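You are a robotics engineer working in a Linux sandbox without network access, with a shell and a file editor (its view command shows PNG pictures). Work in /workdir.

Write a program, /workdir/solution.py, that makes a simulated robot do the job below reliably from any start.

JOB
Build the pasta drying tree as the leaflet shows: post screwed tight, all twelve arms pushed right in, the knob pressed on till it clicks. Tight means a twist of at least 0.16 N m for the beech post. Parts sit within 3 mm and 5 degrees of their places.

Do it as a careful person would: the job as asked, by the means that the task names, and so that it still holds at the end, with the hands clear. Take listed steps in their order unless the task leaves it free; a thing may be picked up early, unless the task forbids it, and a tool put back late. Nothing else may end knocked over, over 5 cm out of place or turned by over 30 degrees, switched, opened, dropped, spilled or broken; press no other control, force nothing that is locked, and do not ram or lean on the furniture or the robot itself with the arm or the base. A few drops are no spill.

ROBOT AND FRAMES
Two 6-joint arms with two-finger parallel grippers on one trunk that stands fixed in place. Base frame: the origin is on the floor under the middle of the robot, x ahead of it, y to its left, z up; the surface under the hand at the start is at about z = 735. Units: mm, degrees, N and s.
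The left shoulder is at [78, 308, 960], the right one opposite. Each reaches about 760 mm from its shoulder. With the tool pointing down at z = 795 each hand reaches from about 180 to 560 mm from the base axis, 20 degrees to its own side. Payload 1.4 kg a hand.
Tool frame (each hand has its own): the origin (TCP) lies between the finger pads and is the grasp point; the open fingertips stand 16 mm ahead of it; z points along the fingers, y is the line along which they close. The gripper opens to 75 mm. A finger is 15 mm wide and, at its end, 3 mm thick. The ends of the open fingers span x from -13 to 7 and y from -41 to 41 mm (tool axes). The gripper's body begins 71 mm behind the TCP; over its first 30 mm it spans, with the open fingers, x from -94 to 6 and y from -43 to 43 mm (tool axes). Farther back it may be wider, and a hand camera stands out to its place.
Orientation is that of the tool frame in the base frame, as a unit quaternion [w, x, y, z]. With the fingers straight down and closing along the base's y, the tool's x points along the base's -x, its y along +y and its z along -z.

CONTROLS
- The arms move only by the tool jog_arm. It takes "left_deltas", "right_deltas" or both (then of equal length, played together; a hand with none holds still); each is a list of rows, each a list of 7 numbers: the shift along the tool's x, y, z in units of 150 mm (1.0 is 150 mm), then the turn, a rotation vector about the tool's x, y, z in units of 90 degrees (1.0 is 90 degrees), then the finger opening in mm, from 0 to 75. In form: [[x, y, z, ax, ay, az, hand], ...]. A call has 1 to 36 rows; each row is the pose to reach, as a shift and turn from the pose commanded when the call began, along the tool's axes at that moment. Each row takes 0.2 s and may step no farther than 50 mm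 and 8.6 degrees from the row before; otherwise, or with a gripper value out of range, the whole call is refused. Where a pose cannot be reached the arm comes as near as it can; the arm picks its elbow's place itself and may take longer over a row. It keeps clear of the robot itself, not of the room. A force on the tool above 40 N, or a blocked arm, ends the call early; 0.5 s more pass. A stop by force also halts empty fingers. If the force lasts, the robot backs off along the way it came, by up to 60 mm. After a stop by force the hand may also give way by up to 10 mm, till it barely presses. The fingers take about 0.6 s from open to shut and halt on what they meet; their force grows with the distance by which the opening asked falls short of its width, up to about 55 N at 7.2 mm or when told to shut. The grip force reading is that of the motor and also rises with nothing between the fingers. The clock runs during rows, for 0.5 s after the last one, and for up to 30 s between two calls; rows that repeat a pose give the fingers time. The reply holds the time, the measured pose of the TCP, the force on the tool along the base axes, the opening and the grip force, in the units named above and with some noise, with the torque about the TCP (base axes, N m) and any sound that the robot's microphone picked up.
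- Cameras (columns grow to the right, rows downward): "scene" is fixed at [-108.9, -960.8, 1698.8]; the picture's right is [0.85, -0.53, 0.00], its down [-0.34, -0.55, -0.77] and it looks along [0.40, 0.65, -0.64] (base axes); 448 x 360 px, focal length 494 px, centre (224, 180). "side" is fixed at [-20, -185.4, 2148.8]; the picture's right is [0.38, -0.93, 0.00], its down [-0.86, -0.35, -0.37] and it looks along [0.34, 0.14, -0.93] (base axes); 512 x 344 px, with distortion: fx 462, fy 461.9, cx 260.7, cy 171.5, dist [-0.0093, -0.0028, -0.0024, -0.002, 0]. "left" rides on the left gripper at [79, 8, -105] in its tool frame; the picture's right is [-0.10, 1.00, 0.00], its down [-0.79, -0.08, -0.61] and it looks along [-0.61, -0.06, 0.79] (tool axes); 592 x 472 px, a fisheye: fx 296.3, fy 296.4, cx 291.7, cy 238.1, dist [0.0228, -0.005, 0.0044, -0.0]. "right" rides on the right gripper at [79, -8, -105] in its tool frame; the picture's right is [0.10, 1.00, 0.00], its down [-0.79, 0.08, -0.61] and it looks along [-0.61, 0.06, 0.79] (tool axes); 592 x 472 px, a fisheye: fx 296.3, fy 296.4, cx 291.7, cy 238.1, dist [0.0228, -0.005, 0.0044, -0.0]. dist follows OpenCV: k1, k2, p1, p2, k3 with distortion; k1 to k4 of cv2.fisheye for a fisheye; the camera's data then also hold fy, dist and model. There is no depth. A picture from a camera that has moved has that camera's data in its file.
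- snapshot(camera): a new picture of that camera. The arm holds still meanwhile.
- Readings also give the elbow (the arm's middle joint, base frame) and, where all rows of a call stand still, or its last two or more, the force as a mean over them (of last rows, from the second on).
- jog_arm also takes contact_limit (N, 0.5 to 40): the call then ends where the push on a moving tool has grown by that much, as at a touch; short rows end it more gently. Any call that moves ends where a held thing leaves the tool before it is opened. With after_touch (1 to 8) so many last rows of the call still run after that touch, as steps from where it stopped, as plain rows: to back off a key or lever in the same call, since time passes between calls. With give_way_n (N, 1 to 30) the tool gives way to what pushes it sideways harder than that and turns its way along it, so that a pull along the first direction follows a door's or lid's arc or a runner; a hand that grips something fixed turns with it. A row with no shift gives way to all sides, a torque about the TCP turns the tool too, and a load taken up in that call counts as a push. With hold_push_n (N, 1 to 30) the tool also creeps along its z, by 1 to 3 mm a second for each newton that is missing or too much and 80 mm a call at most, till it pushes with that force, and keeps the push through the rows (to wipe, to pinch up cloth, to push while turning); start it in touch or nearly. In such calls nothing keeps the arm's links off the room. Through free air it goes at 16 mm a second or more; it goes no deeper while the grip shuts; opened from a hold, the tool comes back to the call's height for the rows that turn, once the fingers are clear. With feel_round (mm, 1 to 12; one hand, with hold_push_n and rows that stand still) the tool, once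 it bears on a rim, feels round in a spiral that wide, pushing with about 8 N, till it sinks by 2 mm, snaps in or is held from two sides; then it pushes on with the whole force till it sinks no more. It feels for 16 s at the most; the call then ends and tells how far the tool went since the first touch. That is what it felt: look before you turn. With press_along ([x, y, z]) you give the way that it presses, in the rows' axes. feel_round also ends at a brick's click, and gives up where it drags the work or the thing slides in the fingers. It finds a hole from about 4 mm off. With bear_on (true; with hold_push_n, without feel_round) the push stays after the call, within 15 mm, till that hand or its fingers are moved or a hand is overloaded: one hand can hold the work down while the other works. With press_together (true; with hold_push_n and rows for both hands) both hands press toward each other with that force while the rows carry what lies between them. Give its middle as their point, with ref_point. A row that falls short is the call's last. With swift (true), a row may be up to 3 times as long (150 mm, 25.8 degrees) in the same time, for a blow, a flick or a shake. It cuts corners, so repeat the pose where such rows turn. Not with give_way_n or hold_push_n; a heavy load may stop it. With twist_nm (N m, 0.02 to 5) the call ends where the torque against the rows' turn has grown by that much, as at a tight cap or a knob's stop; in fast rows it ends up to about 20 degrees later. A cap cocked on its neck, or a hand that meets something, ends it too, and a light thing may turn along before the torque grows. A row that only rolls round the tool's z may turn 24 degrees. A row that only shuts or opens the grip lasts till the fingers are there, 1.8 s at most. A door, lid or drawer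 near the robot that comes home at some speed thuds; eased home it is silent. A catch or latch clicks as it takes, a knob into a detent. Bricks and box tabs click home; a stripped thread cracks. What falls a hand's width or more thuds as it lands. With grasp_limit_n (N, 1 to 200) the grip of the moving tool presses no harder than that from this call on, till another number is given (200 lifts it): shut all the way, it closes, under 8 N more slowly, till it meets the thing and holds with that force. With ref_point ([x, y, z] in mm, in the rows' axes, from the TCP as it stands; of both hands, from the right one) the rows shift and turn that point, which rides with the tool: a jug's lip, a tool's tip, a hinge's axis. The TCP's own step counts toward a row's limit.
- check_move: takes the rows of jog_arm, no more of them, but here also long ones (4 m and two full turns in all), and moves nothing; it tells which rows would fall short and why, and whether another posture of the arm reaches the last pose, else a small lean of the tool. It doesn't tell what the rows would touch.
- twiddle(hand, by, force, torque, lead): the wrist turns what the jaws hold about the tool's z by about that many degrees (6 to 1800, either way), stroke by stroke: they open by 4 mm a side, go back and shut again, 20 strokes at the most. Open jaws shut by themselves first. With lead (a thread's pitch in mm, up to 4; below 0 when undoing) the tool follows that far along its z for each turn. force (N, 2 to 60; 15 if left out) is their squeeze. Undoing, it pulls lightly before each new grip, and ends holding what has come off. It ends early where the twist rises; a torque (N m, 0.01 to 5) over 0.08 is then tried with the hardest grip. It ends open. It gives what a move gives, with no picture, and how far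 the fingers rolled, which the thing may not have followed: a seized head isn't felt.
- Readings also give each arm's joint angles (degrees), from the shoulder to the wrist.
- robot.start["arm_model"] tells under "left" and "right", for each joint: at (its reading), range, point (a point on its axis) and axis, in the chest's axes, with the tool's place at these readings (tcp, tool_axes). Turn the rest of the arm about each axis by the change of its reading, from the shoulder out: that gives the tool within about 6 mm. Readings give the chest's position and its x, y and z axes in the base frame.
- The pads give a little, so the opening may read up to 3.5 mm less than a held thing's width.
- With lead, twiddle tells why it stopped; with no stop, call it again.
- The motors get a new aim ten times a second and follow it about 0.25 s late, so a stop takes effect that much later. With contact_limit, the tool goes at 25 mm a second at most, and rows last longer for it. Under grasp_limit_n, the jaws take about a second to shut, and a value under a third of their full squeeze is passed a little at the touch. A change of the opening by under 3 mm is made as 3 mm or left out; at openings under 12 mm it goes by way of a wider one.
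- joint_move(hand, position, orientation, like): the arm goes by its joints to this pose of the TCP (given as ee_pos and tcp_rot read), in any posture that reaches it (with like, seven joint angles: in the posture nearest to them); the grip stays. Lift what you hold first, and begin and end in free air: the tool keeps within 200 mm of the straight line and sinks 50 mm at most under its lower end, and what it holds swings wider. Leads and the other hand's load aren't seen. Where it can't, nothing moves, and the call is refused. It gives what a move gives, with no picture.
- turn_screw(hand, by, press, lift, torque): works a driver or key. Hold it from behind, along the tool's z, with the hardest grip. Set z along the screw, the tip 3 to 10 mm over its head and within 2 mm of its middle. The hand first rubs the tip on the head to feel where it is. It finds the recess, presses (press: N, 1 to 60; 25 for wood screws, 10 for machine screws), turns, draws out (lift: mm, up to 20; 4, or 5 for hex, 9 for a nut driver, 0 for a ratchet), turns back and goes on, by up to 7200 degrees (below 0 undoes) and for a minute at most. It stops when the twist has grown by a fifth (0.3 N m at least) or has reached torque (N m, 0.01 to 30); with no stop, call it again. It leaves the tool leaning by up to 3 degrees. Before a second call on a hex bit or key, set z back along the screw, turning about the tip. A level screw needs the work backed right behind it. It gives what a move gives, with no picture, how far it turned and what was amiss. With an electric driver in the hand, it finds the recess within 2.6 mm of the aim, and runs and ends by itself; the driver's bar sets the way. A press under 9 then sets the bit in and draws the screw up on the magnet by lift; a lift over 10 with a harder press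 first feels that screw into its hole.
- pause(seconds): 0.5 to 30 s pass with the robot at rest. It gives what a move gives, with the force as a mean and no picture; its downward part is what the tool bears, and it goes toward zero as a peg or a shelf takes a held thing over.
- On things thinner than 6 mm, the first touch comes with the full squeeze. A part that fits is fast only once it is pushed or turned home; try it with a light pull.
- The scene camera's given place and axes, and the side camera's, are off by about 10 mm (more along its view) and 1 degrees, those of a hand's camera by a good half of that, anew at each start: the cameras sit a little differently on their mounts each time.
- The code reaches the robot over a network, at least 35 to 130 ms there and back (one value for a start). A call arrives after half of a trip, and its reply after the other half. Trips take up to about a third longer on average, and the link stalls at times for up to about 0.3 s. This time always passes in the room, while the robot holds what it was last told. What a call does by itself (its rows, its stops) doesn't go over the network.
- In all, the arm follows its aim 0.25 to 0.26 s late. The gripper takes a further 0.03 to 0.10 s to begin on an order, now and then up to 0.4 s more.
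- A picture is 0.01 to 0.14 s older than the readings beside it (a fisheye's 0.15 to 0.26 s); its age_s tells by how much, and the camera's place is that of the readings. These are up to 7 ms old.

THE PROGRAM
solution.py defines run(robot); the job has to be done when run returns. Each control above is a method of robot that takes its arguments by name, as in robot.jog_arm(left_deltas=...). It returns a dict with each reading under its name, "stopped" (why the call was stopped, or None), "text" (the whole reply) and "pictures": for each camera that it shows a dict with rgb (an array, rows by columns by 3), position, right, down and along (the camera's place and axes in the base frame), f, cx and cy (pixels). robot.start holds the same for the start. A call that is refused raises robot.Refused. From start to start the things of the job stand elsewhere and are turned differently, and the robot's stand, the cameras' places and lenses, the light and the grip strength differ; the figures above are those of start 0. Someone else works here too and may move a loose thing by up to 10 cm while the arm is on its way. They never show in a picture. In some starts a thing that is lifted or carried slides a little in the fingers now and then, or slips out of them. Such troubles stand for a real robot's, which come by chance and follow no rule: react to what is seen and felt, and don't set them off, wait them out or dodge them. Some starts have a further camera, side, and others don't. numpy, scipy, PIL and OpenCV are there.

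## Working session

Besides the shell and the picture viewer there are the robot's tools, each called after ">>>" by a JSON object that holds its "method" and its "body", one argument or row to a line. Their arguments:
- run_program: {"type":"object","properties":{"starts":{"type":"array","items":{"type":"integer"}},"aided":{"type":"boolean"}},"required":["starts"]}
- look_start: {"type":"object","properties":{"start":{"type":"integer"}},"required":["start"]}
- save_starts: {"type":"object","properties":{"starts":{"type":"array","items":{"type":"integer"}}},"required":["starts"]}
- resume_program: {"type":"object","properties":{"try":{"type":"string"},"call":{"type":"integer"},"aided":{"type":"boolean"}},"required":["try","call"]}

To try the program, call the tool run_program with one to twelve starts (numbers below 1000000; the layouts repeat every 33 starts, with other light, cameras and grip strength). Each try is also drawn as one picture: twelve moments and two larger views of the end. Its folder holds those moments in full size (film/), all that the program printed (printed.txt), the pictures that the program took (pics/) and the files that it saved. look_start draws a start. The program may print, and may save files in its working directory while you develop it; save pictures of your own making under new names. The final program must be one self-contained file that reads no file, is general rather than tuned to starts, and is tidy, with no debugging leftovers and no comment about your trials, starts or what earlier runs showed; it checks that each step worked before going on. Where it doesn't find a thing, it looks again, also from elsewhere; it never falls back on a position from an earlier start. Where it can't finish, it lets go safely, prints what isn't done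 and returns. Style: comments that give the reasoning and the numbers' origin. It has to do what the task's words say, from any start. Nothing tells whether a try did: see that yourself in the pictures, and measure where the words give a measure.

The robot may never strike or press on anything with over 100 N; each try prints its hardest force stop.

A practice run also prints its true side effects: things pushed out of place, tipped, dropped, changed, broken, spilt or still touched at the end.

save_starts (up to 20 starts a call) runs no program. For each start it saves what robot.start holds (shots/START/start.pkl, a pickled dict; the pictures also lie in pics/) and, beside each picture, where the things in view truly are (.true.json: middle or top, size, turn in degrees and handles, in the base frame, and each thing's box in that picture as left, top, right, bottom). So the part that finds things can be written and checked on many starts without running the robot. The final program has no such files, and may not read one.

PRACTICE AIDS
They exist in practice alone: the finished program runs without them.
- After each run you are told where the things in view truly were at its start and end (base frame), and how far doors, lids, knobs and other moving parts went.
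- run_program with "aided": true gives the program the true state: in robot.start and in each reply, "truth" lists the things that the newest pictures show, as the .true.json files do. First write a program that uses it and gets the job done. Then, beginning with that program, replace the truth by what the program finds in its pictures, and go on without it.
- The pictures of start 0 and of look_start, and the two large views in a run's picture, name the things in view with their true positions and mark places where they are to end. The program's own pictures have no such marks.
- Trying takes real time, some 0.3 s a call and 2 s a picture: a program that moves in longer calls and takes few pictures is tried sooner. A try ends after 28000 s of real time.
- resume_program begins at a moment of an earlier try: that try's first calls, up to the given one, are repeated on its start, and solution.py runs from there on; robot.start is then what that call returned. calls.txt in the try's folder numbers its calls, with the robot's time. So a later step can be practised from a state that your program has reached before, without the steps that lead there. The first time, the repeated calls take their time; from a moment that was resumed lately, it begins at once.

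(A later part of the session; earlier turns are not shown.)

```bash
cd /workdir && cat src/p5_post.py
```

```text
# ---------------------------------------------------------------- the job

FOOT_DRAG = 8.0                                 # N that slide the foot over the table
STROKE_LEAN = 19.0                              # with more, the gripper's body would touch the post
STROKE_GRASP = rod_grasps([0], [85], [STROKE_LEAN])[0]      # low, so that a stroke cannot tip the foot
CLUTCH = 30.0                                   # N of grip: turns the foot along, slips before it strips
THREAD_TURN = 1080.0                            # the thread is three turns long
FACING = 15.0                                   # a level is fitted with its holes so far left of the y axis
# Near the outer end and inside the rack's rail; the second depth takes a dowel off the bare table.
DOWEL_GRASPS = rod_grasps([0], (104, 95), (33, 27), (4, 12))
END_FOR_END = frame(spin(0, 180), DOWEL_L * Z)
ATTEMPTS = 14


class Job(Handler):

    def __init__(self, robot):
        super().__init__(robot)
        self.racks = {arm: self.add("rack", RACK, RACK_RAILS) for arm in self.arms}
        self.foot = self.add("foot", FOOT, STUD, width=2 * STUD_R)
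        self.post = self.add("post", POST, width=2 * POST_R, weight=0.26)
        self.knob = self.add("knob", KNOB, width=2 * BALL_R)
        self.foot.fast = True
        self.tree = None                        # foot and post once they are joined, and all that is added
        self.dowels = []                        # the arms that are not yet part of the tree
        self.spot = None                        # where the tree is built
        self.screwed, self.tight, self.level, self.capped = 0.0, False, 0, False

    def retire(self, *things):
        for thing in things:
            self.things.remove(thing)

    # ---- finding

    def review(self, views, things, least=0.7):
        """Fits things to pictures taken before; True if each fits well in at least one."""
        best = np.zeros(len(things))
        for view in views:
            self.drift(view.arm, view.q)
            best = np.maximum(best, [self.see(view, thing) or 0 for thing in things])
        return bool((best > least).all())

    def adopt(self, thing, guesses, views, spread):
        """Takes the likeliest of the guessed poses and fits it."""
        thing.pose = None
        if guesses:
            self.put(thing, max(guesses, key=lambda pose: sum(v.likeness(thing, pose) for v in views)), spread)
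            if self.review(views, [thing]):
                return True
        thing.pose = None
        return False

    def find_racks(self, views):
        """A rack's six dowels make a known pattern, which calibrates the arm above it."""
        for arm, rack in self.racks.items():
            own = [view for view in views if view.arm is arm]
            pose, best = guess_rack(own, arm.side)
            if pose is None:
                raise Mishap(f"the {arm.name} rack was not found")
            self.put(rack, pose, flat(4, 2))
            self.drift(arm, best.q)
            self.tie(rack, best)
            self.review(sorted(own, key=lambda view: norm(view.q - best.q)), [rack])
        if not self.review(views, list(self.racks.values())):
            raise Mishap("the racks were not found")
        for rack in self.racks.values():
            for _, a, b, _ in rack.solids_at(rack.pose):
                self.dowels.append(self.add("dowel", DOWEL, width=2 * DOWEL_R))
                self.put(self.dowels[-1], along(b - a, a, -Z), flat(1, 0.3))
                self.loosen(self.dowels[-1], [0, 0, 5, 0, 0, 0], self.dowels[-1].pose[:3, :3])
            rack.solids = []

    def find_foot(self, views):
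        return self.adopt(self.foot, guess_foot(views), views, flat(8, 0.1))

    def find_post(self, views):
        post = self.post
        post.solids, post.holes = POST[:1], []
        found = self.adopt(post, guess_post(views, self.solids([post], frames=True)), views, [6, 6, 5, 2, 2, 2])
        post.solids, post.holes = list(POST), list(HOLES)
        if not found:
            return False
        pose, score = turned_to_holes(views, post.pose, HOLES, may_flip=post.pose[2, 2] < 0.5)
        self.put(post, pose, [3, 3, 3, 1, 1, 1])
        self.loosen(post, [0, 0, 2, 0, 0, 3], pose[:3, :3])
        return score > 0.8 and self.review(views, [post])

    def find_knob(self, views):
        return self.adopt(self.knob, guess_knob(views), views, [4, 4, 1, 3, 3, 10])

    def find_tree(self, views):
        turns = np.arange(0, 180, 6) if self.level else [0]
        guesses = [shifted(foot, FOOT_H * Z) @ frame(spin(2, turn)) for foot in guess_foot(views) for turn in turns]
        return self.adopt(self.tree, guesses, views, flat(8, 4)) and (self.level or not self.tight or self.find_holes(views))

    def find_holes(self, views):
        tree = self.tree
        pose, score = turned_to_holes(views, tree.pose, HOLES, may_flip=False)
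        dbg("hole slide", pose[2, 3] - tree.pose[2, 3])  #D
        tree.pose, tree.holes = frame(pose[:3, :3], place(tree.pose)), list(HOLES)
        self.loosen(tree, [0, 0, 0, 0, 0, 4])
        return score > 0.25 and self.review(views, [tree], 0.5)

    def map_table(self, views):
        """Where low things lie that are not tracked, or the table ends, and where the leaflet is."""
        bare = np.max([from_above([view], TABLE)["table"] for view in views], 0) > 0.6
        bare |= covered(self.solids(frames=True), 7)
        other = cv2.morphologyEx(np.uint8(~bare), cv2.MORPH_OPEN, np.ones((3, 3))) > 0
        self.clutter = distance_to(other)
        # The leaflet leans away, so from here it covers the plane from its lower edge backwards.
        white = (from_above(views, TABLE)["marble"] > 0.5) & other & (GRID[..., 0] > 520)
        self.leaflet = distance_to(cv2.morphologyEx(np.uint8(white), cv2.MORPH_OPEN, np.ones((7, 7))) > 0)

    def survey(self):
        """Looks over the whole table, and searches anew for whatever is not where it was."""
        views = []
        for q in SURVEY:
            self.travel({arm: q + self.variety * self.random.uniform(-1, 1, 6) * [1, 0.5, 0.5, 0, 1, 3]
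                         for arm in self.arms}, 75)
            for arm in self.arms:
                views.append(self.picture(arm))
                if not self.held(arm):
                    self.see_fingers(views[-1])
        if any(rack.solids for rack in self.racks.values()):
            self.find_racks(views)
        for thing in self.scene():
            self.loosen(thing, 3 * thing.freedom)
            if not self.review(views, [thing], 0.65):
                thing.pose = None
        finders = [(self.tree, self.find_tree), (self.foot, self.find_foot), (self.post, self.find_post),
                   (self.knob, self.find_knob)]
        for thing, find in finders:
            if thing in self.things and thing.pose is None and not find(views):
                thing.pose = None
                raise Mishap(f"the {thing.name} was not found")
        for dowel in self.dowels:
            if dowel.pose is None:
                dowel.fast = False
                if not self.adopt(dowel, guess_dowel(views, self.solids()), views, [4, 4, 4, 3, 3, 3]):
                    break
        self.review(views, self.scene())
        self.map_table(views)
        if self.tree is None:
            self.spot = self.work_spot([self.knob, self.post])

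    # ---- making room

    def work_spot(self, without):
        """Where both arms reach well, clear of the racks, with a free way for the foot to get there."""
        x, y = combinations(np.arange(330, 470, 10), np.arange(-130, 140, 10))
        spots, now = np.c_[x, y, 0 * x + TABLE], place(self.foot.pose)
        free = self.free_table([self.foot] + without) - FOOT_R
        way = free[cell_of(now + np.linspace(0, 1, 15)[:, None, None] * (spots - now))]
        wanted = np.minimum(12, free[cell_of(now)] + np.linspace(0, 30, 15))[:, None]
        dowels = [s for dowel in self.dowels if dowel.pose is not None for s in dowel.solids_at(dowel.pose)]
        apart = np.min([to_segment(spots, s.a, s.b) for s in dowels], 0)
        cost = (20 * np.maximum(0, wanted - way).max(0) + np.maximum(0, 220 - apart)
                + (x - 390) ** 2 / 100 + y ** 2 / 400 + 0.05 * norm(spots - now))
        dbg("spot", spots[cost.argmin()], cost.min(), apart[cost.argmin()], way[:, cost.argmin()].min())  #D
        return spots[cost.argmin()]

    def park_knob(self):
        """Stands the knob up where the tree's arms will not overhang it.

        A lying knob is taken aslant one way and set down aslant the other way. Where its
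        surroundings forbid that, it is first laid down in the open.
        """
        knob = self.knob
        foot = place((self.tree or self.foot).pose)
        for _ in range(4):
            x, y = combinations(np.arange(240, 540, 20), np.arange(-540, 550, 20))
            spots = np.vstack([np.c_[x, y, 0 * x + TABLE], np.r_[place(knob.pose)[:2], TABLE]])
            short = np.maximum.reduce([260 - norm(spots - self.spot), 130 - to_segment(spots, foot, self.spot),
                                       75 - self.free_table([knob])[cell_of(spots)], 0 * spots[:, 0]])
            stands = knob.pose[2, 2] > 0.9
            if stands and short[-1] < short.min() + 25:
                return
            cost = short + norm(spots - place(knob.pose)) / 25
            good = [i for i in np.argsort(cost) if short[i] < short.min() + 15]
            turn, i = combinations(np.arange(0, 360, 30), good[:120:4])
            plan = self.plan(knob, knob_grasps(AROUND, (0, 15, 30) if stands else (-52, -47, -42, 42, 47, 52)),
                             frame(spin(2, turn), spots[i]), cost[i])
            if plan:
                self.move(knob, *plan)
            else:
                self.lay_down(knob, knob_grasps(AROUND, (-115, -90, -65, 65, 90, 115)), knob_grasps([0], [52]),
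                              self.arms)
        raise Mishap("the knob would not stand")

    def stud_grasp(self, arm, to):
        """The best grasp of the stud by the fingertips for dragging the foot to a place, and its ease."""
        turn, pitch, roll = combinations(np.arange(-90, 91, 15), (0, 15, 30, 40, 48), (0, -45, 45, -90, 90))
        grasps = backed(frame(pointing(turn, pitch, roll), (FOOT_H + 9) * Z), 10)
        score = np.min([self.ease(arm, frame(p=at) @ grasps, [self.foot], 30, (0, HOVER))
                        for at in np.linspace(place(self.foot.pose), to, 4)], 0) - pitch / 8 - abs(roll) / 20
        return inv(frame(self.foot.pose[:3, :3])) @ grasps[score.argmax()], score.max()

    def slide_foot(self, arm, to):
        foot = self.foot
        if norm(to - place(foot.pose)) < 20:
            return
        grasp, score = self.stud_grasp(arm, to)
        if score == -np.inf:
            raise Mishap("the foot is out of reach")
        self.take({arm: (foot, grasp)})
        path = self.line(arm, shifted(arm.tool(), (to - place(foot.world())) * [1, 1, 0]))
        drag = FOOT_DRAG * unit((to - place(foot.world())) * [1, 1, 0])
        rows = self.rows(arm, np.vstack([path[0], pushing(arm, path, drag), path[-1]]), 15)
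        self.play({arm: rows + rows[-1:]})
        self.let_go(arm, flat(6, 0.1), frame(p=np.r_[place(arm.tool() @ inv(grasp))[:2], TABLE]))
        self.withdraw(arm)
        self.check(arm, foot, "got away")
        if norm(to - place(foot.pose)) > 30:
            raise Mishap("the foot did not slide to its place")

    # ---- setting one thing on another

    def centre_over(self, arm, base, height):
        """Holds a thing 5 mm over a point on the base's axis, and returns the tool's pose for touching it.

        One view tells depth poorly, so the other hand looks from two sides.
        """
        thing, = self.held(arm)
        helper = self.other(arm)
        self.loosen(thing, [1, 0.5, 1, 0.5, 1, 0.5], arm.tool()[:3, :3])
        view = self.picture(arm)
        self.see_held(view)
        self.see(view, base)
        unlike = [(azimuth(arm.tool()[:3, 2]), 15)]
        for turn in range(6):
            if turn < 2:
                self.travel({helper: self.viewpoint(helper, carry(base.pose, (height + 15) * Z), 110, unlike)}, 75)
                unlike.append((azimuth(helper.tool()[:3, 2]), 80))
            fits = [fit or 0 for fit in self.look(helper, base, thing)[1]]
            if fits[0] < 0.5:
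                raise Mishap(f"the {base.name} is not where it was")
            if fits[1] < 0.5:
                self.loosen(thing, [3, 0.5, 3, 0.5, 3, 0.5], arm.tool()[:3, :3])
            now = thing.world()
            goal = along(Z, carry(base.pose, (height + (5 if turn else 12)) * Z), now[:3, 0])
            off = gap(now, goal)
            dbg(thing.name, "off", off)  #D
            if turn > 1 and fits[1] >= 0.5 and norm(off[:2]) < 1.5 and norm(off[3:]) < 1.5:
                return shifted(goal, -5 * Z) @ inv(thing.pose)
            self.glide({arm: goal @ inv(thing.pose)}, GENTLE, relative=True)
        raise Mishap(f"the {thing.name} could not be centred")

    def feel(self, seats, force, wide):
        """Rows that take tools to poses and circle there with a light push; seats: {arm: (pose, way)}.

        Friction holds a tip still, so the circles are wider than the offset that they find.
        """
        moves = {}
        for arm, (seat, way) in seats.items():
            count = np.arange(20)
            radii = wide * np.minimum(np.minimum(count / 9, 1), (19 - count) / 3)
            circles = (radii[:, None] * heading(55 * count)) @ along(way)[:3, :3].T
            path = np.vstack([paced(self.line(arm, seat, arm.q), 3),
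                              pushing(arm, np.array([arm.reading_for(shifted(seat, by)) for by in circles]), force * way)])
            moves[arm] = [(q + arm.told - arm.q, 0) for q in path]
        return moves

    # ---- the post

    def stroke_range(self, arm, grasp, at):
        """The widest clockwise run (120 at most) in which a hand can hold the upright post: span, start."""
        turns = np.arange(270, -271, -10)
        tools = frame(spin(2, turns), at) @ grasp
        q = arm.rough_reading_for(tools)
        good = (leeway(q) > 8) & (self.ease(arm, tools, [self.post, self.foot, self.tree], 75) > 25)
        (span, start), begin = (0, 0), 0
        for i in range(1, len(turns)):
            if not (good[i] and good[i - 1] and abs(q[i] - q[i - 1]).max() < 25):
                begin = i
            span, start = max((span, start), (turns[begin] - turns[i], turns[begin]))
        return min(span, 120), start - max(0, span - 120) / 2

    def plan_post(self):
        """The arm and the grasp that can both pick the post up and start it on its thread, or None."""
        best = (40, None)
        for arm in self.arms:
            for height, lean in zip(*combinations(np.arange(65, 190, 15), (STROKE_LEAN, 5))):
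                span = self.stroke_range(arm, rod_grasps([0], [height], [lean])[0], self.spot + FOOT_H * Z)[0]
                grasps = rod_grasps(np.arange(0, 360, 10), [height], [lean])
                tools = self.post.pose @ grasps
                score = (self.ease(arm, tools, [self.post], 2 * POST_R + SPARE, (0, HOVER)) - 12 * tools[:, 2, 2]
                         + span / 6 + lean / 4 - abs(height - 90) / 10)
                if span >= 50 and score.max() > best[0]:
                    best = score.max(), (arm, grasps[score.argmax()])
                    note = height, lean, span  #D
        dbg("post plan", best[0], best[1] and (best[1][0].name, note))  #D
        return best[1]

    def holding_upright(self, arm, at, part):
        """Joint readings that hold the post upright at a place, so far through a stroke; and its span."""
        grasp = inv(self.post.pose)
        grasp = frame(spin(2, -azimuth(grasp[:3, 2]))) @ grasp
        span, start = self.stroke_range(arm, grasp, at)
        if span == 0:
            raise Mishap("the post cannot be held upright")
        return arm.reading_for(frame(spin(2, start - part * span), at) @ grasp), span

    def fetch_post(self):
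        foot, post = self.foot, self.post
        reach = {arm: self.stud_grasp(arm, place(foot.pose))[1] for arm in self.arms}
        if min(reach.values()) < 25:
            # Only one hand gets at the foot, and that one may be needed for the post.
            self.slide_foot(max(reach, key=reach.get), self.work_spot([]))
            self.spot = self.work_spot([post])
        plan = self.plan_post()
        if plan is None:
            self.lay_down(post, rod_grasps(AROUND, np.arange(50, 200, 15), (-15, 0, 15), flips=(0, 180)),
                          rod_grasps([0], [95], [STROKE_LEAN]), self.arms)
            plan = self.plan_post()
        if plan is None:
            raise Mishap("the post is out of reach")
        self.take({plan[0]: (post, plan[1])})
        self.lift([plan[0]], 50)

    def mount_post(self):
        """Brings the foot to the work spot and starts the post on its thread."""
        foot, post = self.foot, self.post
        arm, helper = post.holder, self.other(post.holder)
        if norm(self.spot - place(foot.pose)) > 20:
            self.travel({arm: self.holding_upright(arm, np.array([400, 400 * arm.side, TABLE + 70]), 0.5)[0]})
            self.slide_foot(helper, self.spot)
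        for _ in range(3):
            self.rest(helper)
            q, span = self.holding_upright(arm, carry(foot.pose, (FOOT_H + STUD_H + 22) * Z), 0)
            self.travel({arm: q})
            seat = shifted(self.centre_over(arm, foot, FOOT_H + STUD_H), -2 * Z)
            self.rest(helper)
            lag, centre = arm.told - arm.q, place(seat @ post.pose)
            turning = pushing(arm, paced(self.arc(arm, seat, centre, -span, -Z), BRISK), -5 * Z)
            self.play({arm: self.feel({arm: (seat, -Z)}, 5, 3.5)[arm] + [(q + lag, 0) for q in turning]})
            # A light pull: on its thread the post stays down, for the foot weighs 9 N.
            low = arm.tool()
            self.play({arm: [(pushing(arm, arm.q, pull * Z), 0) for pull in (0, 4, 8, 8, 8)]})
            dbg("rise", (arm.tool() - low)[2, 3])  #D
            if (arm.tool() - low)[2, 3] < 7:
                self.play({arm: [(arm.reading_for(low), 0)] * 2})
                self.tree, self.screwed, arm.load = self.add("tree", TREE), span, 0.0
                self.put(self.tree, frame(p=np.r_[place(post.world())[:2], TABLE + FOOT_H]), flat(3, 0.1))
                self.retire(foot, post)
                return
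            self.glide({arm: shifted(arm.tool(), 15 * Z)}, relative=True)
        raise Mishap("the post does not take the thread")

    def swing_back(self, arm, start):
        """Opens the fingers round the post and takes them to where a stroke starts."""
        centre = place(self.tree.pose)
        back = wrap(start - azimuth(arm.tool()[:3, 2]) - 60) + 60
        ending = frame(spin(2, start - back), centre) @ STROKE_GRASP
        path = np.vstack([self.line(arm, ending, arm.read), self.arc(arm, ending, centre, back)])
        self.play({arm: [(arm.read, 72)] * 2 + self.rows(arm, path, TRAVEL, 72)})

    def stroke(self, arm, start, angle, shift):
        """Grips the post and turns it clockwise."""
        centre = place(self.tree.pose)
        path = self.arc(arm, frame(spin(2, start), centre) @ STROKE_GRASP, centre, -angle, shift)
        self.play({arm: [(path[0], grip) for grip in (72, 52, 0, 0)] + self.rows(arm, path, 60, 0)},
                  grasp_limit_n=CLUTCH)
        dbg("twist", arm.torque)  #D
        if abs(arm.width + 1 - 2 * POST_R) > 4:
            raise Mishap(f"the {arm.name} hand missed the post")
        now = np.r_[place(arm.tool() @ inv(STROKE_GRASP))[:2], centre[2]]
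        self.put(self.tree, frame(spin(2, -angle) @ self.tree.pose[:3, :3], now), flat(3, 8))

    def facing(self):
        """By how much the holes of the level in hand are turned left from the y axis."""
        return azimuth(self.tree.pose[:3, 0]) + HOLE_TURN * self.level - 90

    def screw_post(self):
        """Turns the post till the foot turns along, and on till the lowest holes face the hands.

        The foot's friction on the table, some 0.4 N m (12 N at about 50 mm, friction 0.7), is
        then the twist on the thread: well over the 0.16 N m asked. The other hand watches.
        """
        tree = self.tree
        ranges = {arm: self.stroke_range(arm, STROKE_GRASP, place(tree.pose)) for arm in self.arms}
        arm = max(self.arms, key=lambda arm: (arm.grip == 0, ranges[arm]))
        helper, (span, start) = self.other(arm), ranges[arm]
        if span < 40:
            raise Mishap("the post is out of reach")
        begin = frame(spin(2, start), place(tree.pose)) @ STROKE_GRASP
        if arm.grip:
            self.travel({arm: arm.reading_for(backed(begin, HOVER))}, 72)
            self.glide({arm: begin})
        else:
            self.swing_back(arm, start)
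        sweep = self.arc(arm, begin, place(tree.pose), -span)[::6]
        self.travel({helper: self.viewpoint(helper, carry(tree.pose, 40 * Z), 140, partner=sweep)}, 75)
        before = None
        for _ in range(24):
            tree.holes = []
            view, (fit,) = self.look(helper, tree)
            if (fit or 0) < 0.5:
                raise Mishap("the tree is not where it was")
            pattern = veins(view, place(tree.pose))
            if before is not None and turn_between(before, pattern) < -20 and self.screwed > THREAD_TURN - 150:
                self.tight = True
            before, angle, shift = pattern, span, -THREAD_PITCH * span / 360 * Z
            if self.tight:
                if not self.find_holes([view]):
                    raise Mishap("the post's holes were not found")
                angle = min(span, (self.facing() - FACING + 12) % 180 - 12)
                dbg("facing", wrap(self.facing(), 180), angle)  #D
                if angle < 10:
                    self.withdraw(arm)
                    self.rest(*self.arms)
                    return
                shift = self.homeward(angle / 3)
            self.stroke(arm, start, angle, shift)
            self.screwed += angle
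            self.swing_back(arm, start)
        raise Mishap("the post does not get tight")

    def homeward(self, most):
        """A shift of the tree towards the work spot; while it turns it slides easily."""
        way = (self.spot - place(self.tree.pose)) * [1, 1, 0]
        return unit(way) * min(norm(way), most)
```

```bash
cd /workdir && cat src/p6_arms.py; cat src/dev_head.py src/dev_tail.py build.py hh.sh h1.py
```

```text
    # ---- the arms

    def mouth(self, arm):
        """The frame at the mouth of the hole that this hand fills next: z out of it, x down."""
        holes = [self.tree.pose @ hole_frame(self.level, half) for half in (0, 1)]
        return max(holes, key=lambda hole: arm.side * hole[1, 2]) @ frame(p=POST_R * Z)

    def tip(self, arm, dowel):
        """Where a dowel's tip is in the frame of the hand's hole: z is below 0 inside."""
        return place(inv(self.mouth(arm)) @ dowel.world())

    def aim(self, arm, depth):
        """The tool's pose with its dowel so deep in the hole."""
        return backed(self.mouth(arm), depth) @ inv(self.held(arm)[0].pose)

    def choose_dowel(self, arm, spoken_for):
        """The dowel, its pose (origin at the end that goes in) and the grasp that suit a hand best."""
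        best = (-np.inf, None)
        loose = [d for d in self.dowels if d.pose is not None and not d.holder and d not in spoken_for]
        started = [d for d in loose if d.fast and norm(self.tip(arm, d)) < 25]
        for dowel in started or [d for d in loose if not d.fast]:
            for pose in [dowel.pose] if started else [dowel.pose, dowel.pose @ END_FOR_END]:
                pose = along(pose[:3, 2], place(pose), -Z)
                middle = carry(pose, DOWEL_L / 2 * Z)
                score = self.ease(arm, pose @ DOWEL_GRASPS, [dowel], dowel.width + SPARE, (0, HOVER))
                # Near the tree first, before its arms grow over them; strays before they are knocked about.
                score += (-np.arange(len(score)) - 12 * (np.arange(len(score)) % 2) - norm(middle - self.spot) / 4
                          + 100 * (middle[2] < TABLE + 12) - 300 * (arm.side * middle[1] < -60))
                if score.max() > best[0]:
                    best = score.max(), (dowel, pose, DOWEL_GRASPS[score.argmax()])
        return best[1]

    def fetch_dowels(self):
        """Gives each hand a dowel, held aslant near its outer end.

        Where the robot's slab is in the way of that grasp, the dowel is first laid in the open.
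        """
        for _ in range(4):
            picks = {}
            for arm in self.arms:
                if not self.held(arm):
                    picks[arm] = self.choose_dowel(arm, [pick[0] for pick in picks.values() if pick])
            for arm, pick in picks.items():
                own = [d for d in self.dowels if d.pose is not None and not d.holder and not d.fast
                       and not any(other and other[0] is d for hand, other in picks.items() if hand is not arm)]
                if not own and not pick:
                    raise Mishap("an arm is missing")
                if not pick or arm.side * carry(pick[1], DOWEL_L / 2 * Z)[1] < -60:
                    dowel = min(own, key=lambda d: norm(carry(d.pose, DOWEL_L / 2 * Z) - self.spot - 150 * arm.side * Y)
                                + 10 * self.variety * self.random.normal())
                    dowel.pose = along(dowel.pose[:3, 2], place(dowel.pose), -Z)
                    self.lay_down(dowel, rod_grasps([0], np.arange(45, 110, 15), (-15, 0, 15), [10.5], (0, 180)),
                                  DOWEL_GRASPS[1:2], [arm])
                    break
            else:
                for dowel, pose, _ in picks.values():
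                    dowel.pose = pose
                if picks:
                    self.take({arm: (dowel, grasp) for arm, (dowel, _, grasp) in picks.items()})
                    self.lift([arm for arm, pick in picks.items() if not pick[0].fast])
                return
        raise Mishap("no arm could be fetched")

    def sight(self, arms):
        """Each hand looks along its dowel at the tree."""
        for arm in arms:
            view = self.picture(arm)
            if (self.see(view, self.tree) or 0) < 0.5:
                raise Mishap("the tree is not where it was")
            self.see_held(view)
            dbg("tip", arm.name, self.tip(arm, self.held(arm)[0]))  #D

    def line_up(self, arms):
        """Brings the dowels' tips to 4 mm before their holes. Held low at first, they show the holes."""
        self.travel({arm: arm.reading_for(shifted(self.aim(arm, -45), -3 * Z)) for arm in arms})
        for arm in arms:
            self.loosen(self.held(arm)[0], [0.5, 0, 0.5, 0, 0.4, 0], arm.tool()[:3, :3])
        self.sight(arms)
        self.glide({arm: self.aim(arm, -12) for arm in arms}, STEADY, relative=True)
        self.sight(arms)
        self.glide({arm: self.aim(arm, -4) for arm in arms}, GENTLE, relative=True)
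        self.settle({arm: self.aim(arm, -4) for arm in arms}, 1.5)

    def bear(self, seats, forces):
        """Pushes tools at their poses with one force after the other; seats: {arm: (pose, way)}."""
        self.play({arm: [(pushing(arm, arm.reading_for(seat), force * way), 0) for force in forces]
                   for arm, (seat, way) in seats.items()})

    def seats(self, depth):
        return {arm: (self.aim(arm, depth), -self.mouth(arm)[:3, 2]) for arm in self.arms}

    def fit_level(self):
        """Both hands push an arm in from opposite sides, so that each backs the post for the other."""
        self.fetch_dowels()
        dowels = {arm: self.held(arm)[0] for arm in self.arms}
        self.line_up([arm for arm in self.arms if not dowels[arm].fast])
        checkpoint(self, f"lined{self.level}")  #D
        self.push_level()  #D

    def push_level(self):
        dowels = {arm: self.held(arm)[0] for arm in self.arms}
        tips = lambda tag: dbg(tag, [self.tip(arm, dowels[arm]) for arm in self.arms])  #D
        spy = lambda: self.robot.snapshot(camera="scene")  #D
        tips("lined"); spy()  #D
        self.bear(self.seats(1), [0, 0, 2, 3, 3]); tips("touch"); spy()  #D
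        for arm in self.arms: arm.told = arm.read  #D
        self.play(self.feel(self.seats(2), 4, 4)); tips("felt"); spy()  #D
        for force in ((0, 4, 8, 12, 16, 22) if self.level < 2 else (0, 10, 20)):  #D
            self.bear(self.seats(HOLE_DEPTH), [max(0, force - 5), force, force, force]); tips(f"force {force}"); spy()  #D
            if force == 10 or force == 8:  #D
                if max(self.tip(arm, dowels[arm])[2] for arm in self.arms) > -3: dbg("NOT IN")  #D
        self.bear(self.seats(HOLE_DEPTH), [14, 8, 3, 0, 0]); tips("relaxed")  #D
        self.loosen(self.tree, flat(3, 2))
        self.sight(self.arms)
        self.turn_tree()

    def turn_tree(self):
        """Still holding both arms, turns the tree on, so that the next holes face the hands."""
        tree, centre = self.tree, place(self.tree.pose)
        angle = 0 if self.level == 5 else np.clip(wrap(self.facing(), 180) + HOLE_TURN - FACING, 0, 45)
        shift, moves = self.homeward(angle / 2), {}
        for arm in self.arms if angle else []:
            path = paced(self.arc(arm, arm.tool(), centre, -angle, shift), STEADY)
            inward = unit((centre - place(chain(arm.side, path)[0])) * [1, 1, 0])
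            moves[arm] = [(q, 0) for q in pushing(arm, path, 4 * inward + 2.5 * np.cross(Z, inward))] + [(path[-1], 0)]
        self.play(moves)
        ends = [carry(self.held(arm)[0].world(), DOWEL_L * Z) for arm in self.arms]
        turn = azimuth(ends[0] - ends[1]) - azimuth(self.mouth(self.arms[0])[:3, 2])
        self.put(tree, frame(spin(2, turn) @ tree.pose[:3, :3], np.r_[np.mean(ends, 0)[:2], centre[2]]), flat(4, 3))
        for arm in self.arms:
            dowel, = self.held(arm)
            self.dowels.remove(dowel)
            self.retire(dowel)
        for half in (0, 1):
            tree.solids += dowel.solids_at(hole_frame(self.level, half) @ frame(p=(POST_R - HOLE_DEPTH) * Z))
            tree.holes.remove((self.level, half))
        self.level += 1
        self.withdraw(*self.arms)
        for arm in self.arms:
            self.check(arm, tree, "got out of place")
        dbg("level done", place(tree.pose), wrap(self.facing(), 180))  #D

    # ---- the knob

    def press_knob(self):
        knob, tree = self.knob, self.tree
        top = carry(tree.pose, POST_H * Z)
        targets = frame(spin(2, AROUND), top + (SPIGOT_H + 20) * Z)
        if not knob.holder:
            if knob.pose[2, 2] < 0.9:
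                self.park_knob()
            plan = self.plan(knob, knob_grasps(AROUND, (25, 32, 39, 46)), targets, np.zeros(len(targets)))
            if plan is None:
                raise Mishap("the knob is out of reach")
            self.take({plan[0]: (knob, plan[1])})
            self.lift([plan[0]])
        arm = knob.holder
        self.rest(self.other(arm))
        tools = targets @ inv(knob.pose)
        score = self.ease(arm, tools, [], knob.width + SPARE, (0, HOVER)) + leeway(arm.rough_reading_for(tools))
        self.travel({arm: arm.reading_for(tools[score.argmax()])})
        seat = self.centre_over(arm, tree, POST_H + SPIGOT_H)
        checkpoint(self, "knobover")  #D
        spy = lambda tag: (dbg(tag, place(inv(tree.pose) @ knob.world())), self.robot.snapshot(camera="scene"))  #D
        spy("over")  #D
        self.play(self.feel({arm: (shifted(seat, -2 * Z), -Z)}, 4, 3.5)); spy("felt")  #D
        home = {arm: (shifted(seat, -SPIGOT_H * Z), -Z)}
        for force in (0, 5, 10, 15, 20, 25):  #D
            self.bear(home, [max(0, force - 3), force, force, force]); spy(f"force {force}")  #D
        self.bear(home, [16, 8, 3, 0, 0]); spy("relaxed")  #D
        self.let_go(arm, [1, 1, 3, 1, 1, 1])
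        self.withdraw(arm)
        self.look(self.other(arm), tree, knob)
        dbg("knob on", place(inv(tree.pose) @ knob.world()))  #D
        self.capped = True

    # ---- the whole

    def assemble(self):
        if self.tree is None:
            if not self.post.holder:
                self.park_knob()
                self.fetch_post()
            self.mount_post()
            checkpoint(self, "mounted")  #D
        if not self.tight or self.level == 0 and abs(wrap(self.facing() - FACING, 180)) > 20:
            self.screw_post()
        while self.level < len(HOLE_Z):
            checkpoint(self, f"level{self.level}")  #D
            self.fit_level()
        checkpoint(self, "knob")  #D
        if not self.capped:
            self.press_knob()
        self.rest(*self.arms)

    def recover(self, giving_up=False):
        """Frees the hands from whatever is fast or lost; what they still carry they keep, if it is needed."""
        for arm in self.arms:
            for thing in self.held(arm):
                if arm.width < 0.6 * thing.width:
                    thing.pose = thing.holder = None
                    arm.load = 0.0
                elif thing.fast:
                    self.let_go(arm, [3, 3, 1, 1, 1, 2])
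        self.withdraw(*(arm for arm in self.arms if not self.held(arm) and self.clearance(arm, arm.read[None])[0] < 30))
        for arm in self.arms:
            if self.held(arm) and (giving_up or self.held(arm)[0] is self.passing):
                self.put_away(arm)
        self.passing = None

    def finish(self):
        for attempt in range(ATTEMPTS):
            try:
                if attempt:
                    self.recover()
                self.survey()
                self.assemble()
                return
            except (Mishap, self.robot.Refused) as mishap:
                print(f"Trouble: {mishap}.")
                dbg("MISHAP", _tb.format_exc()[-420:])  #D
                if attempt >= 2: return  #D
                self.variety = min(4.0, 0.7 * attempt)


def run(robot):
    Job(robot).finish()

# ---- development only ----
DBG = dict(file=None, n=0, draw=None)
np.set_printoptions(precision=2, suppress=True, linewidth=220, legacy='1.25')
def dbg(*a):
    if DBG['file']: print(f"[{DBG['n']}]", *[round(float(x), 2) if isinstance(x, (float, np.floating)) else x for x in a], file=DBG['file'], flush=True)
def dbg_see(view, thing, uv, fits, share, change, maha, res):
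    dbg(f'  see {view.arm.name[0]} {thing.name} n={len(uv)} share={share:.2f} m={maha:.0f} res={np.median(abs(res[fits])) if fits.any() else 0:.2f}', change)
    if DBG['draw']: DBG['draw'](view, thing, uv, fits)
def dbg_play(rig, moves, reply, count, options):
    for arm in moves:
        dbg(f'play {arm.name[0]} rows={count} t={reply["time_s"]} at', place(arm.tool()).round(1), 'lag', gap(arm.tool(), arm.tool(arm.told)).round(1), 'F', arm.force, 'w', arm.width, options or '', reply['stopped'] or '', [(k, v) for k, v in reply.items() if not k.startswith(('left_', 'right_', 'chest', 'left j', 'right j')) and k not in ('stopped', 'text', 'time_s', 'pictures', 'truth')] or '')
import pickle as _pickle, io as _io, zlib as _zlib, base64 as _b64
class _Pk(_pickle.Pickler):
    def persistent_id(s, o):
        if isinstance(o, type) and globals().get(o.__name__) is o and o.__module__ == Thing.__module__: return o.__name__
        if o is DBG.get('robot'): return '_robot'
class _Un(_pickle.Unpickler):
    def persistent_load(s, k): return DBG['robot'] if k == '_robot' else globals()[k]
def checkpoint(job, tag):
    b = _io.BytesIO(); _Pk(b).dump(job); open(f'ck_{DBG["n"]}_{tag}.bin', 'wb').write(_zlib.compress(b.getvalue())); dbg('CHECKPOINT', tag)
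def restore(data):
    return _Un(_io.BytesIO(_zlib.decompress(data))).load()


# ---- development wrapper ----
import json as _json, time as _time, traceback as _tb
class _Rec:
    def __init__(s, robot):
        s._r = robot; s.Refused = robot.Refused; s.start = robot.start; s.t0 = _time.time()
        s._f = open('calls.jsonl', 'w'); s._w('start', {}, robot.start)
    def _w(s, name, kw, r):
        d = {k: v for k, v in r.items() if k != 'pictures'}
        d['pictures'] = {c: {k: v for k, v in p.items() if k != 'rgb'} for c, p in r.get('pictures', {}).items()}
        s._f.write(_json.dumps(dict(n=DBG['n'], name=name, kw=kw, r=d, real=round(_time.time() - s.t0, 1)), default=lambda o: o.tolist()) + '\n'); s._f.flush()
        if name == 'snapshot' and r.get('truth'):
            th = r['truth']; th = th['things'] if isinstance(th, dict) else th
            line = ' '.join(t['name'][:5] + str([round(v) for v in (*t['centre'], t['yaw'], t['tilt'])]).replace(' ', '') for t in th if t['name'] in ('marble foot', 'beech post', 'red top knob') or (t['name'] == 'dowel arm' and t['centre'][2] != 757))
            if line != DBG.get('truth'): dbg('TRUTH', line)
            DBG['truth'] = line
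    def __getattr__(s, name):
        if name.startswith('__'): raise AttributeError(name)
        def call(**kw):
            DBG['n'] += 1
            try: r = getattr(s._r, name)(**kw)
            except s.Refused as e:
                s._w(name, kw, {'refused': str(e)}); raise
            s._w(name, kw, r); return r
        return call
_run = run
def run(robot):
    DBG['file'] = open('dbg.txt', 'w'); DBG['n'] = globals().get('FIRST_CALL', 0); DBG['robot'] = rec = _Rec(robot)
    try:
        job = restore(_b64.b64decode(STATE)) if 'STATE' in globals() else None
        if 'experiment' in globals(): experiment(job or Job(rec))
        elif job: job.finish()
        else: _run(rec)
    except Exception:
        dbg(_tb.format_exc()); print(_tb.format_exc()[-500:])
"""build.py [final] [exp=file.py] [ck=path.bin] [out=path]"""
import sys,re,base64,glob
a=dict(x.split('=') if '=' in x else (x,1) for x in sys.argv[1:])
P=[open(f).read() for f in sorted(glob.glob('/workdir/src/p[0-9]_*.py'))]
if 'final' in a:
    s=''.join(l for l in ''.join(P).splitlines(True) if not l.rstrip().endswith('#D'))
else:
    s=P[0]+open('/workdir/src/dev_head.py').read()+''.join(P[1:])
    if 'exp' in a: s+='\n'+open(a['exp']).read()
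    if 'ck' in a:
        f=glob.glob(a['ck'])[0]; n=int(f.split('ck_')[-1].split('_')[0]); s+=f'\nSTATE="{base64.b64encode(open(f,"rb").read()).decode()}"\nFIRST_CALL={n}\n'; print(f,n)
    s+=open('/workdir/src/dev_tail.py').read()
compile(s,'solution.py','exec'); open(a.get('out','/workdir/solution.py'),'w').write(s)
#!/bin/bash
# hh.sh exp starts...
cd /workdir; e=$1; shift; a=(); b=(); i=0
for s in "$@"; do if ((i++%2)); then b+=($s); else a+=($s); fi; done
export OMP_NUM_THREADS=1 OPENBLAS_NUM_THREADS=1
python3 harness.py exp=$e ${a[@]} > /tmp/h1.txt 2>&1 & python3 harness.py exp=$e ${b[@]} > /tmp/h2.txt 2>&1; wait; cat /tmp/h1.txt /tmp/h2.txt
def dry(job):
    job.assemble()
```

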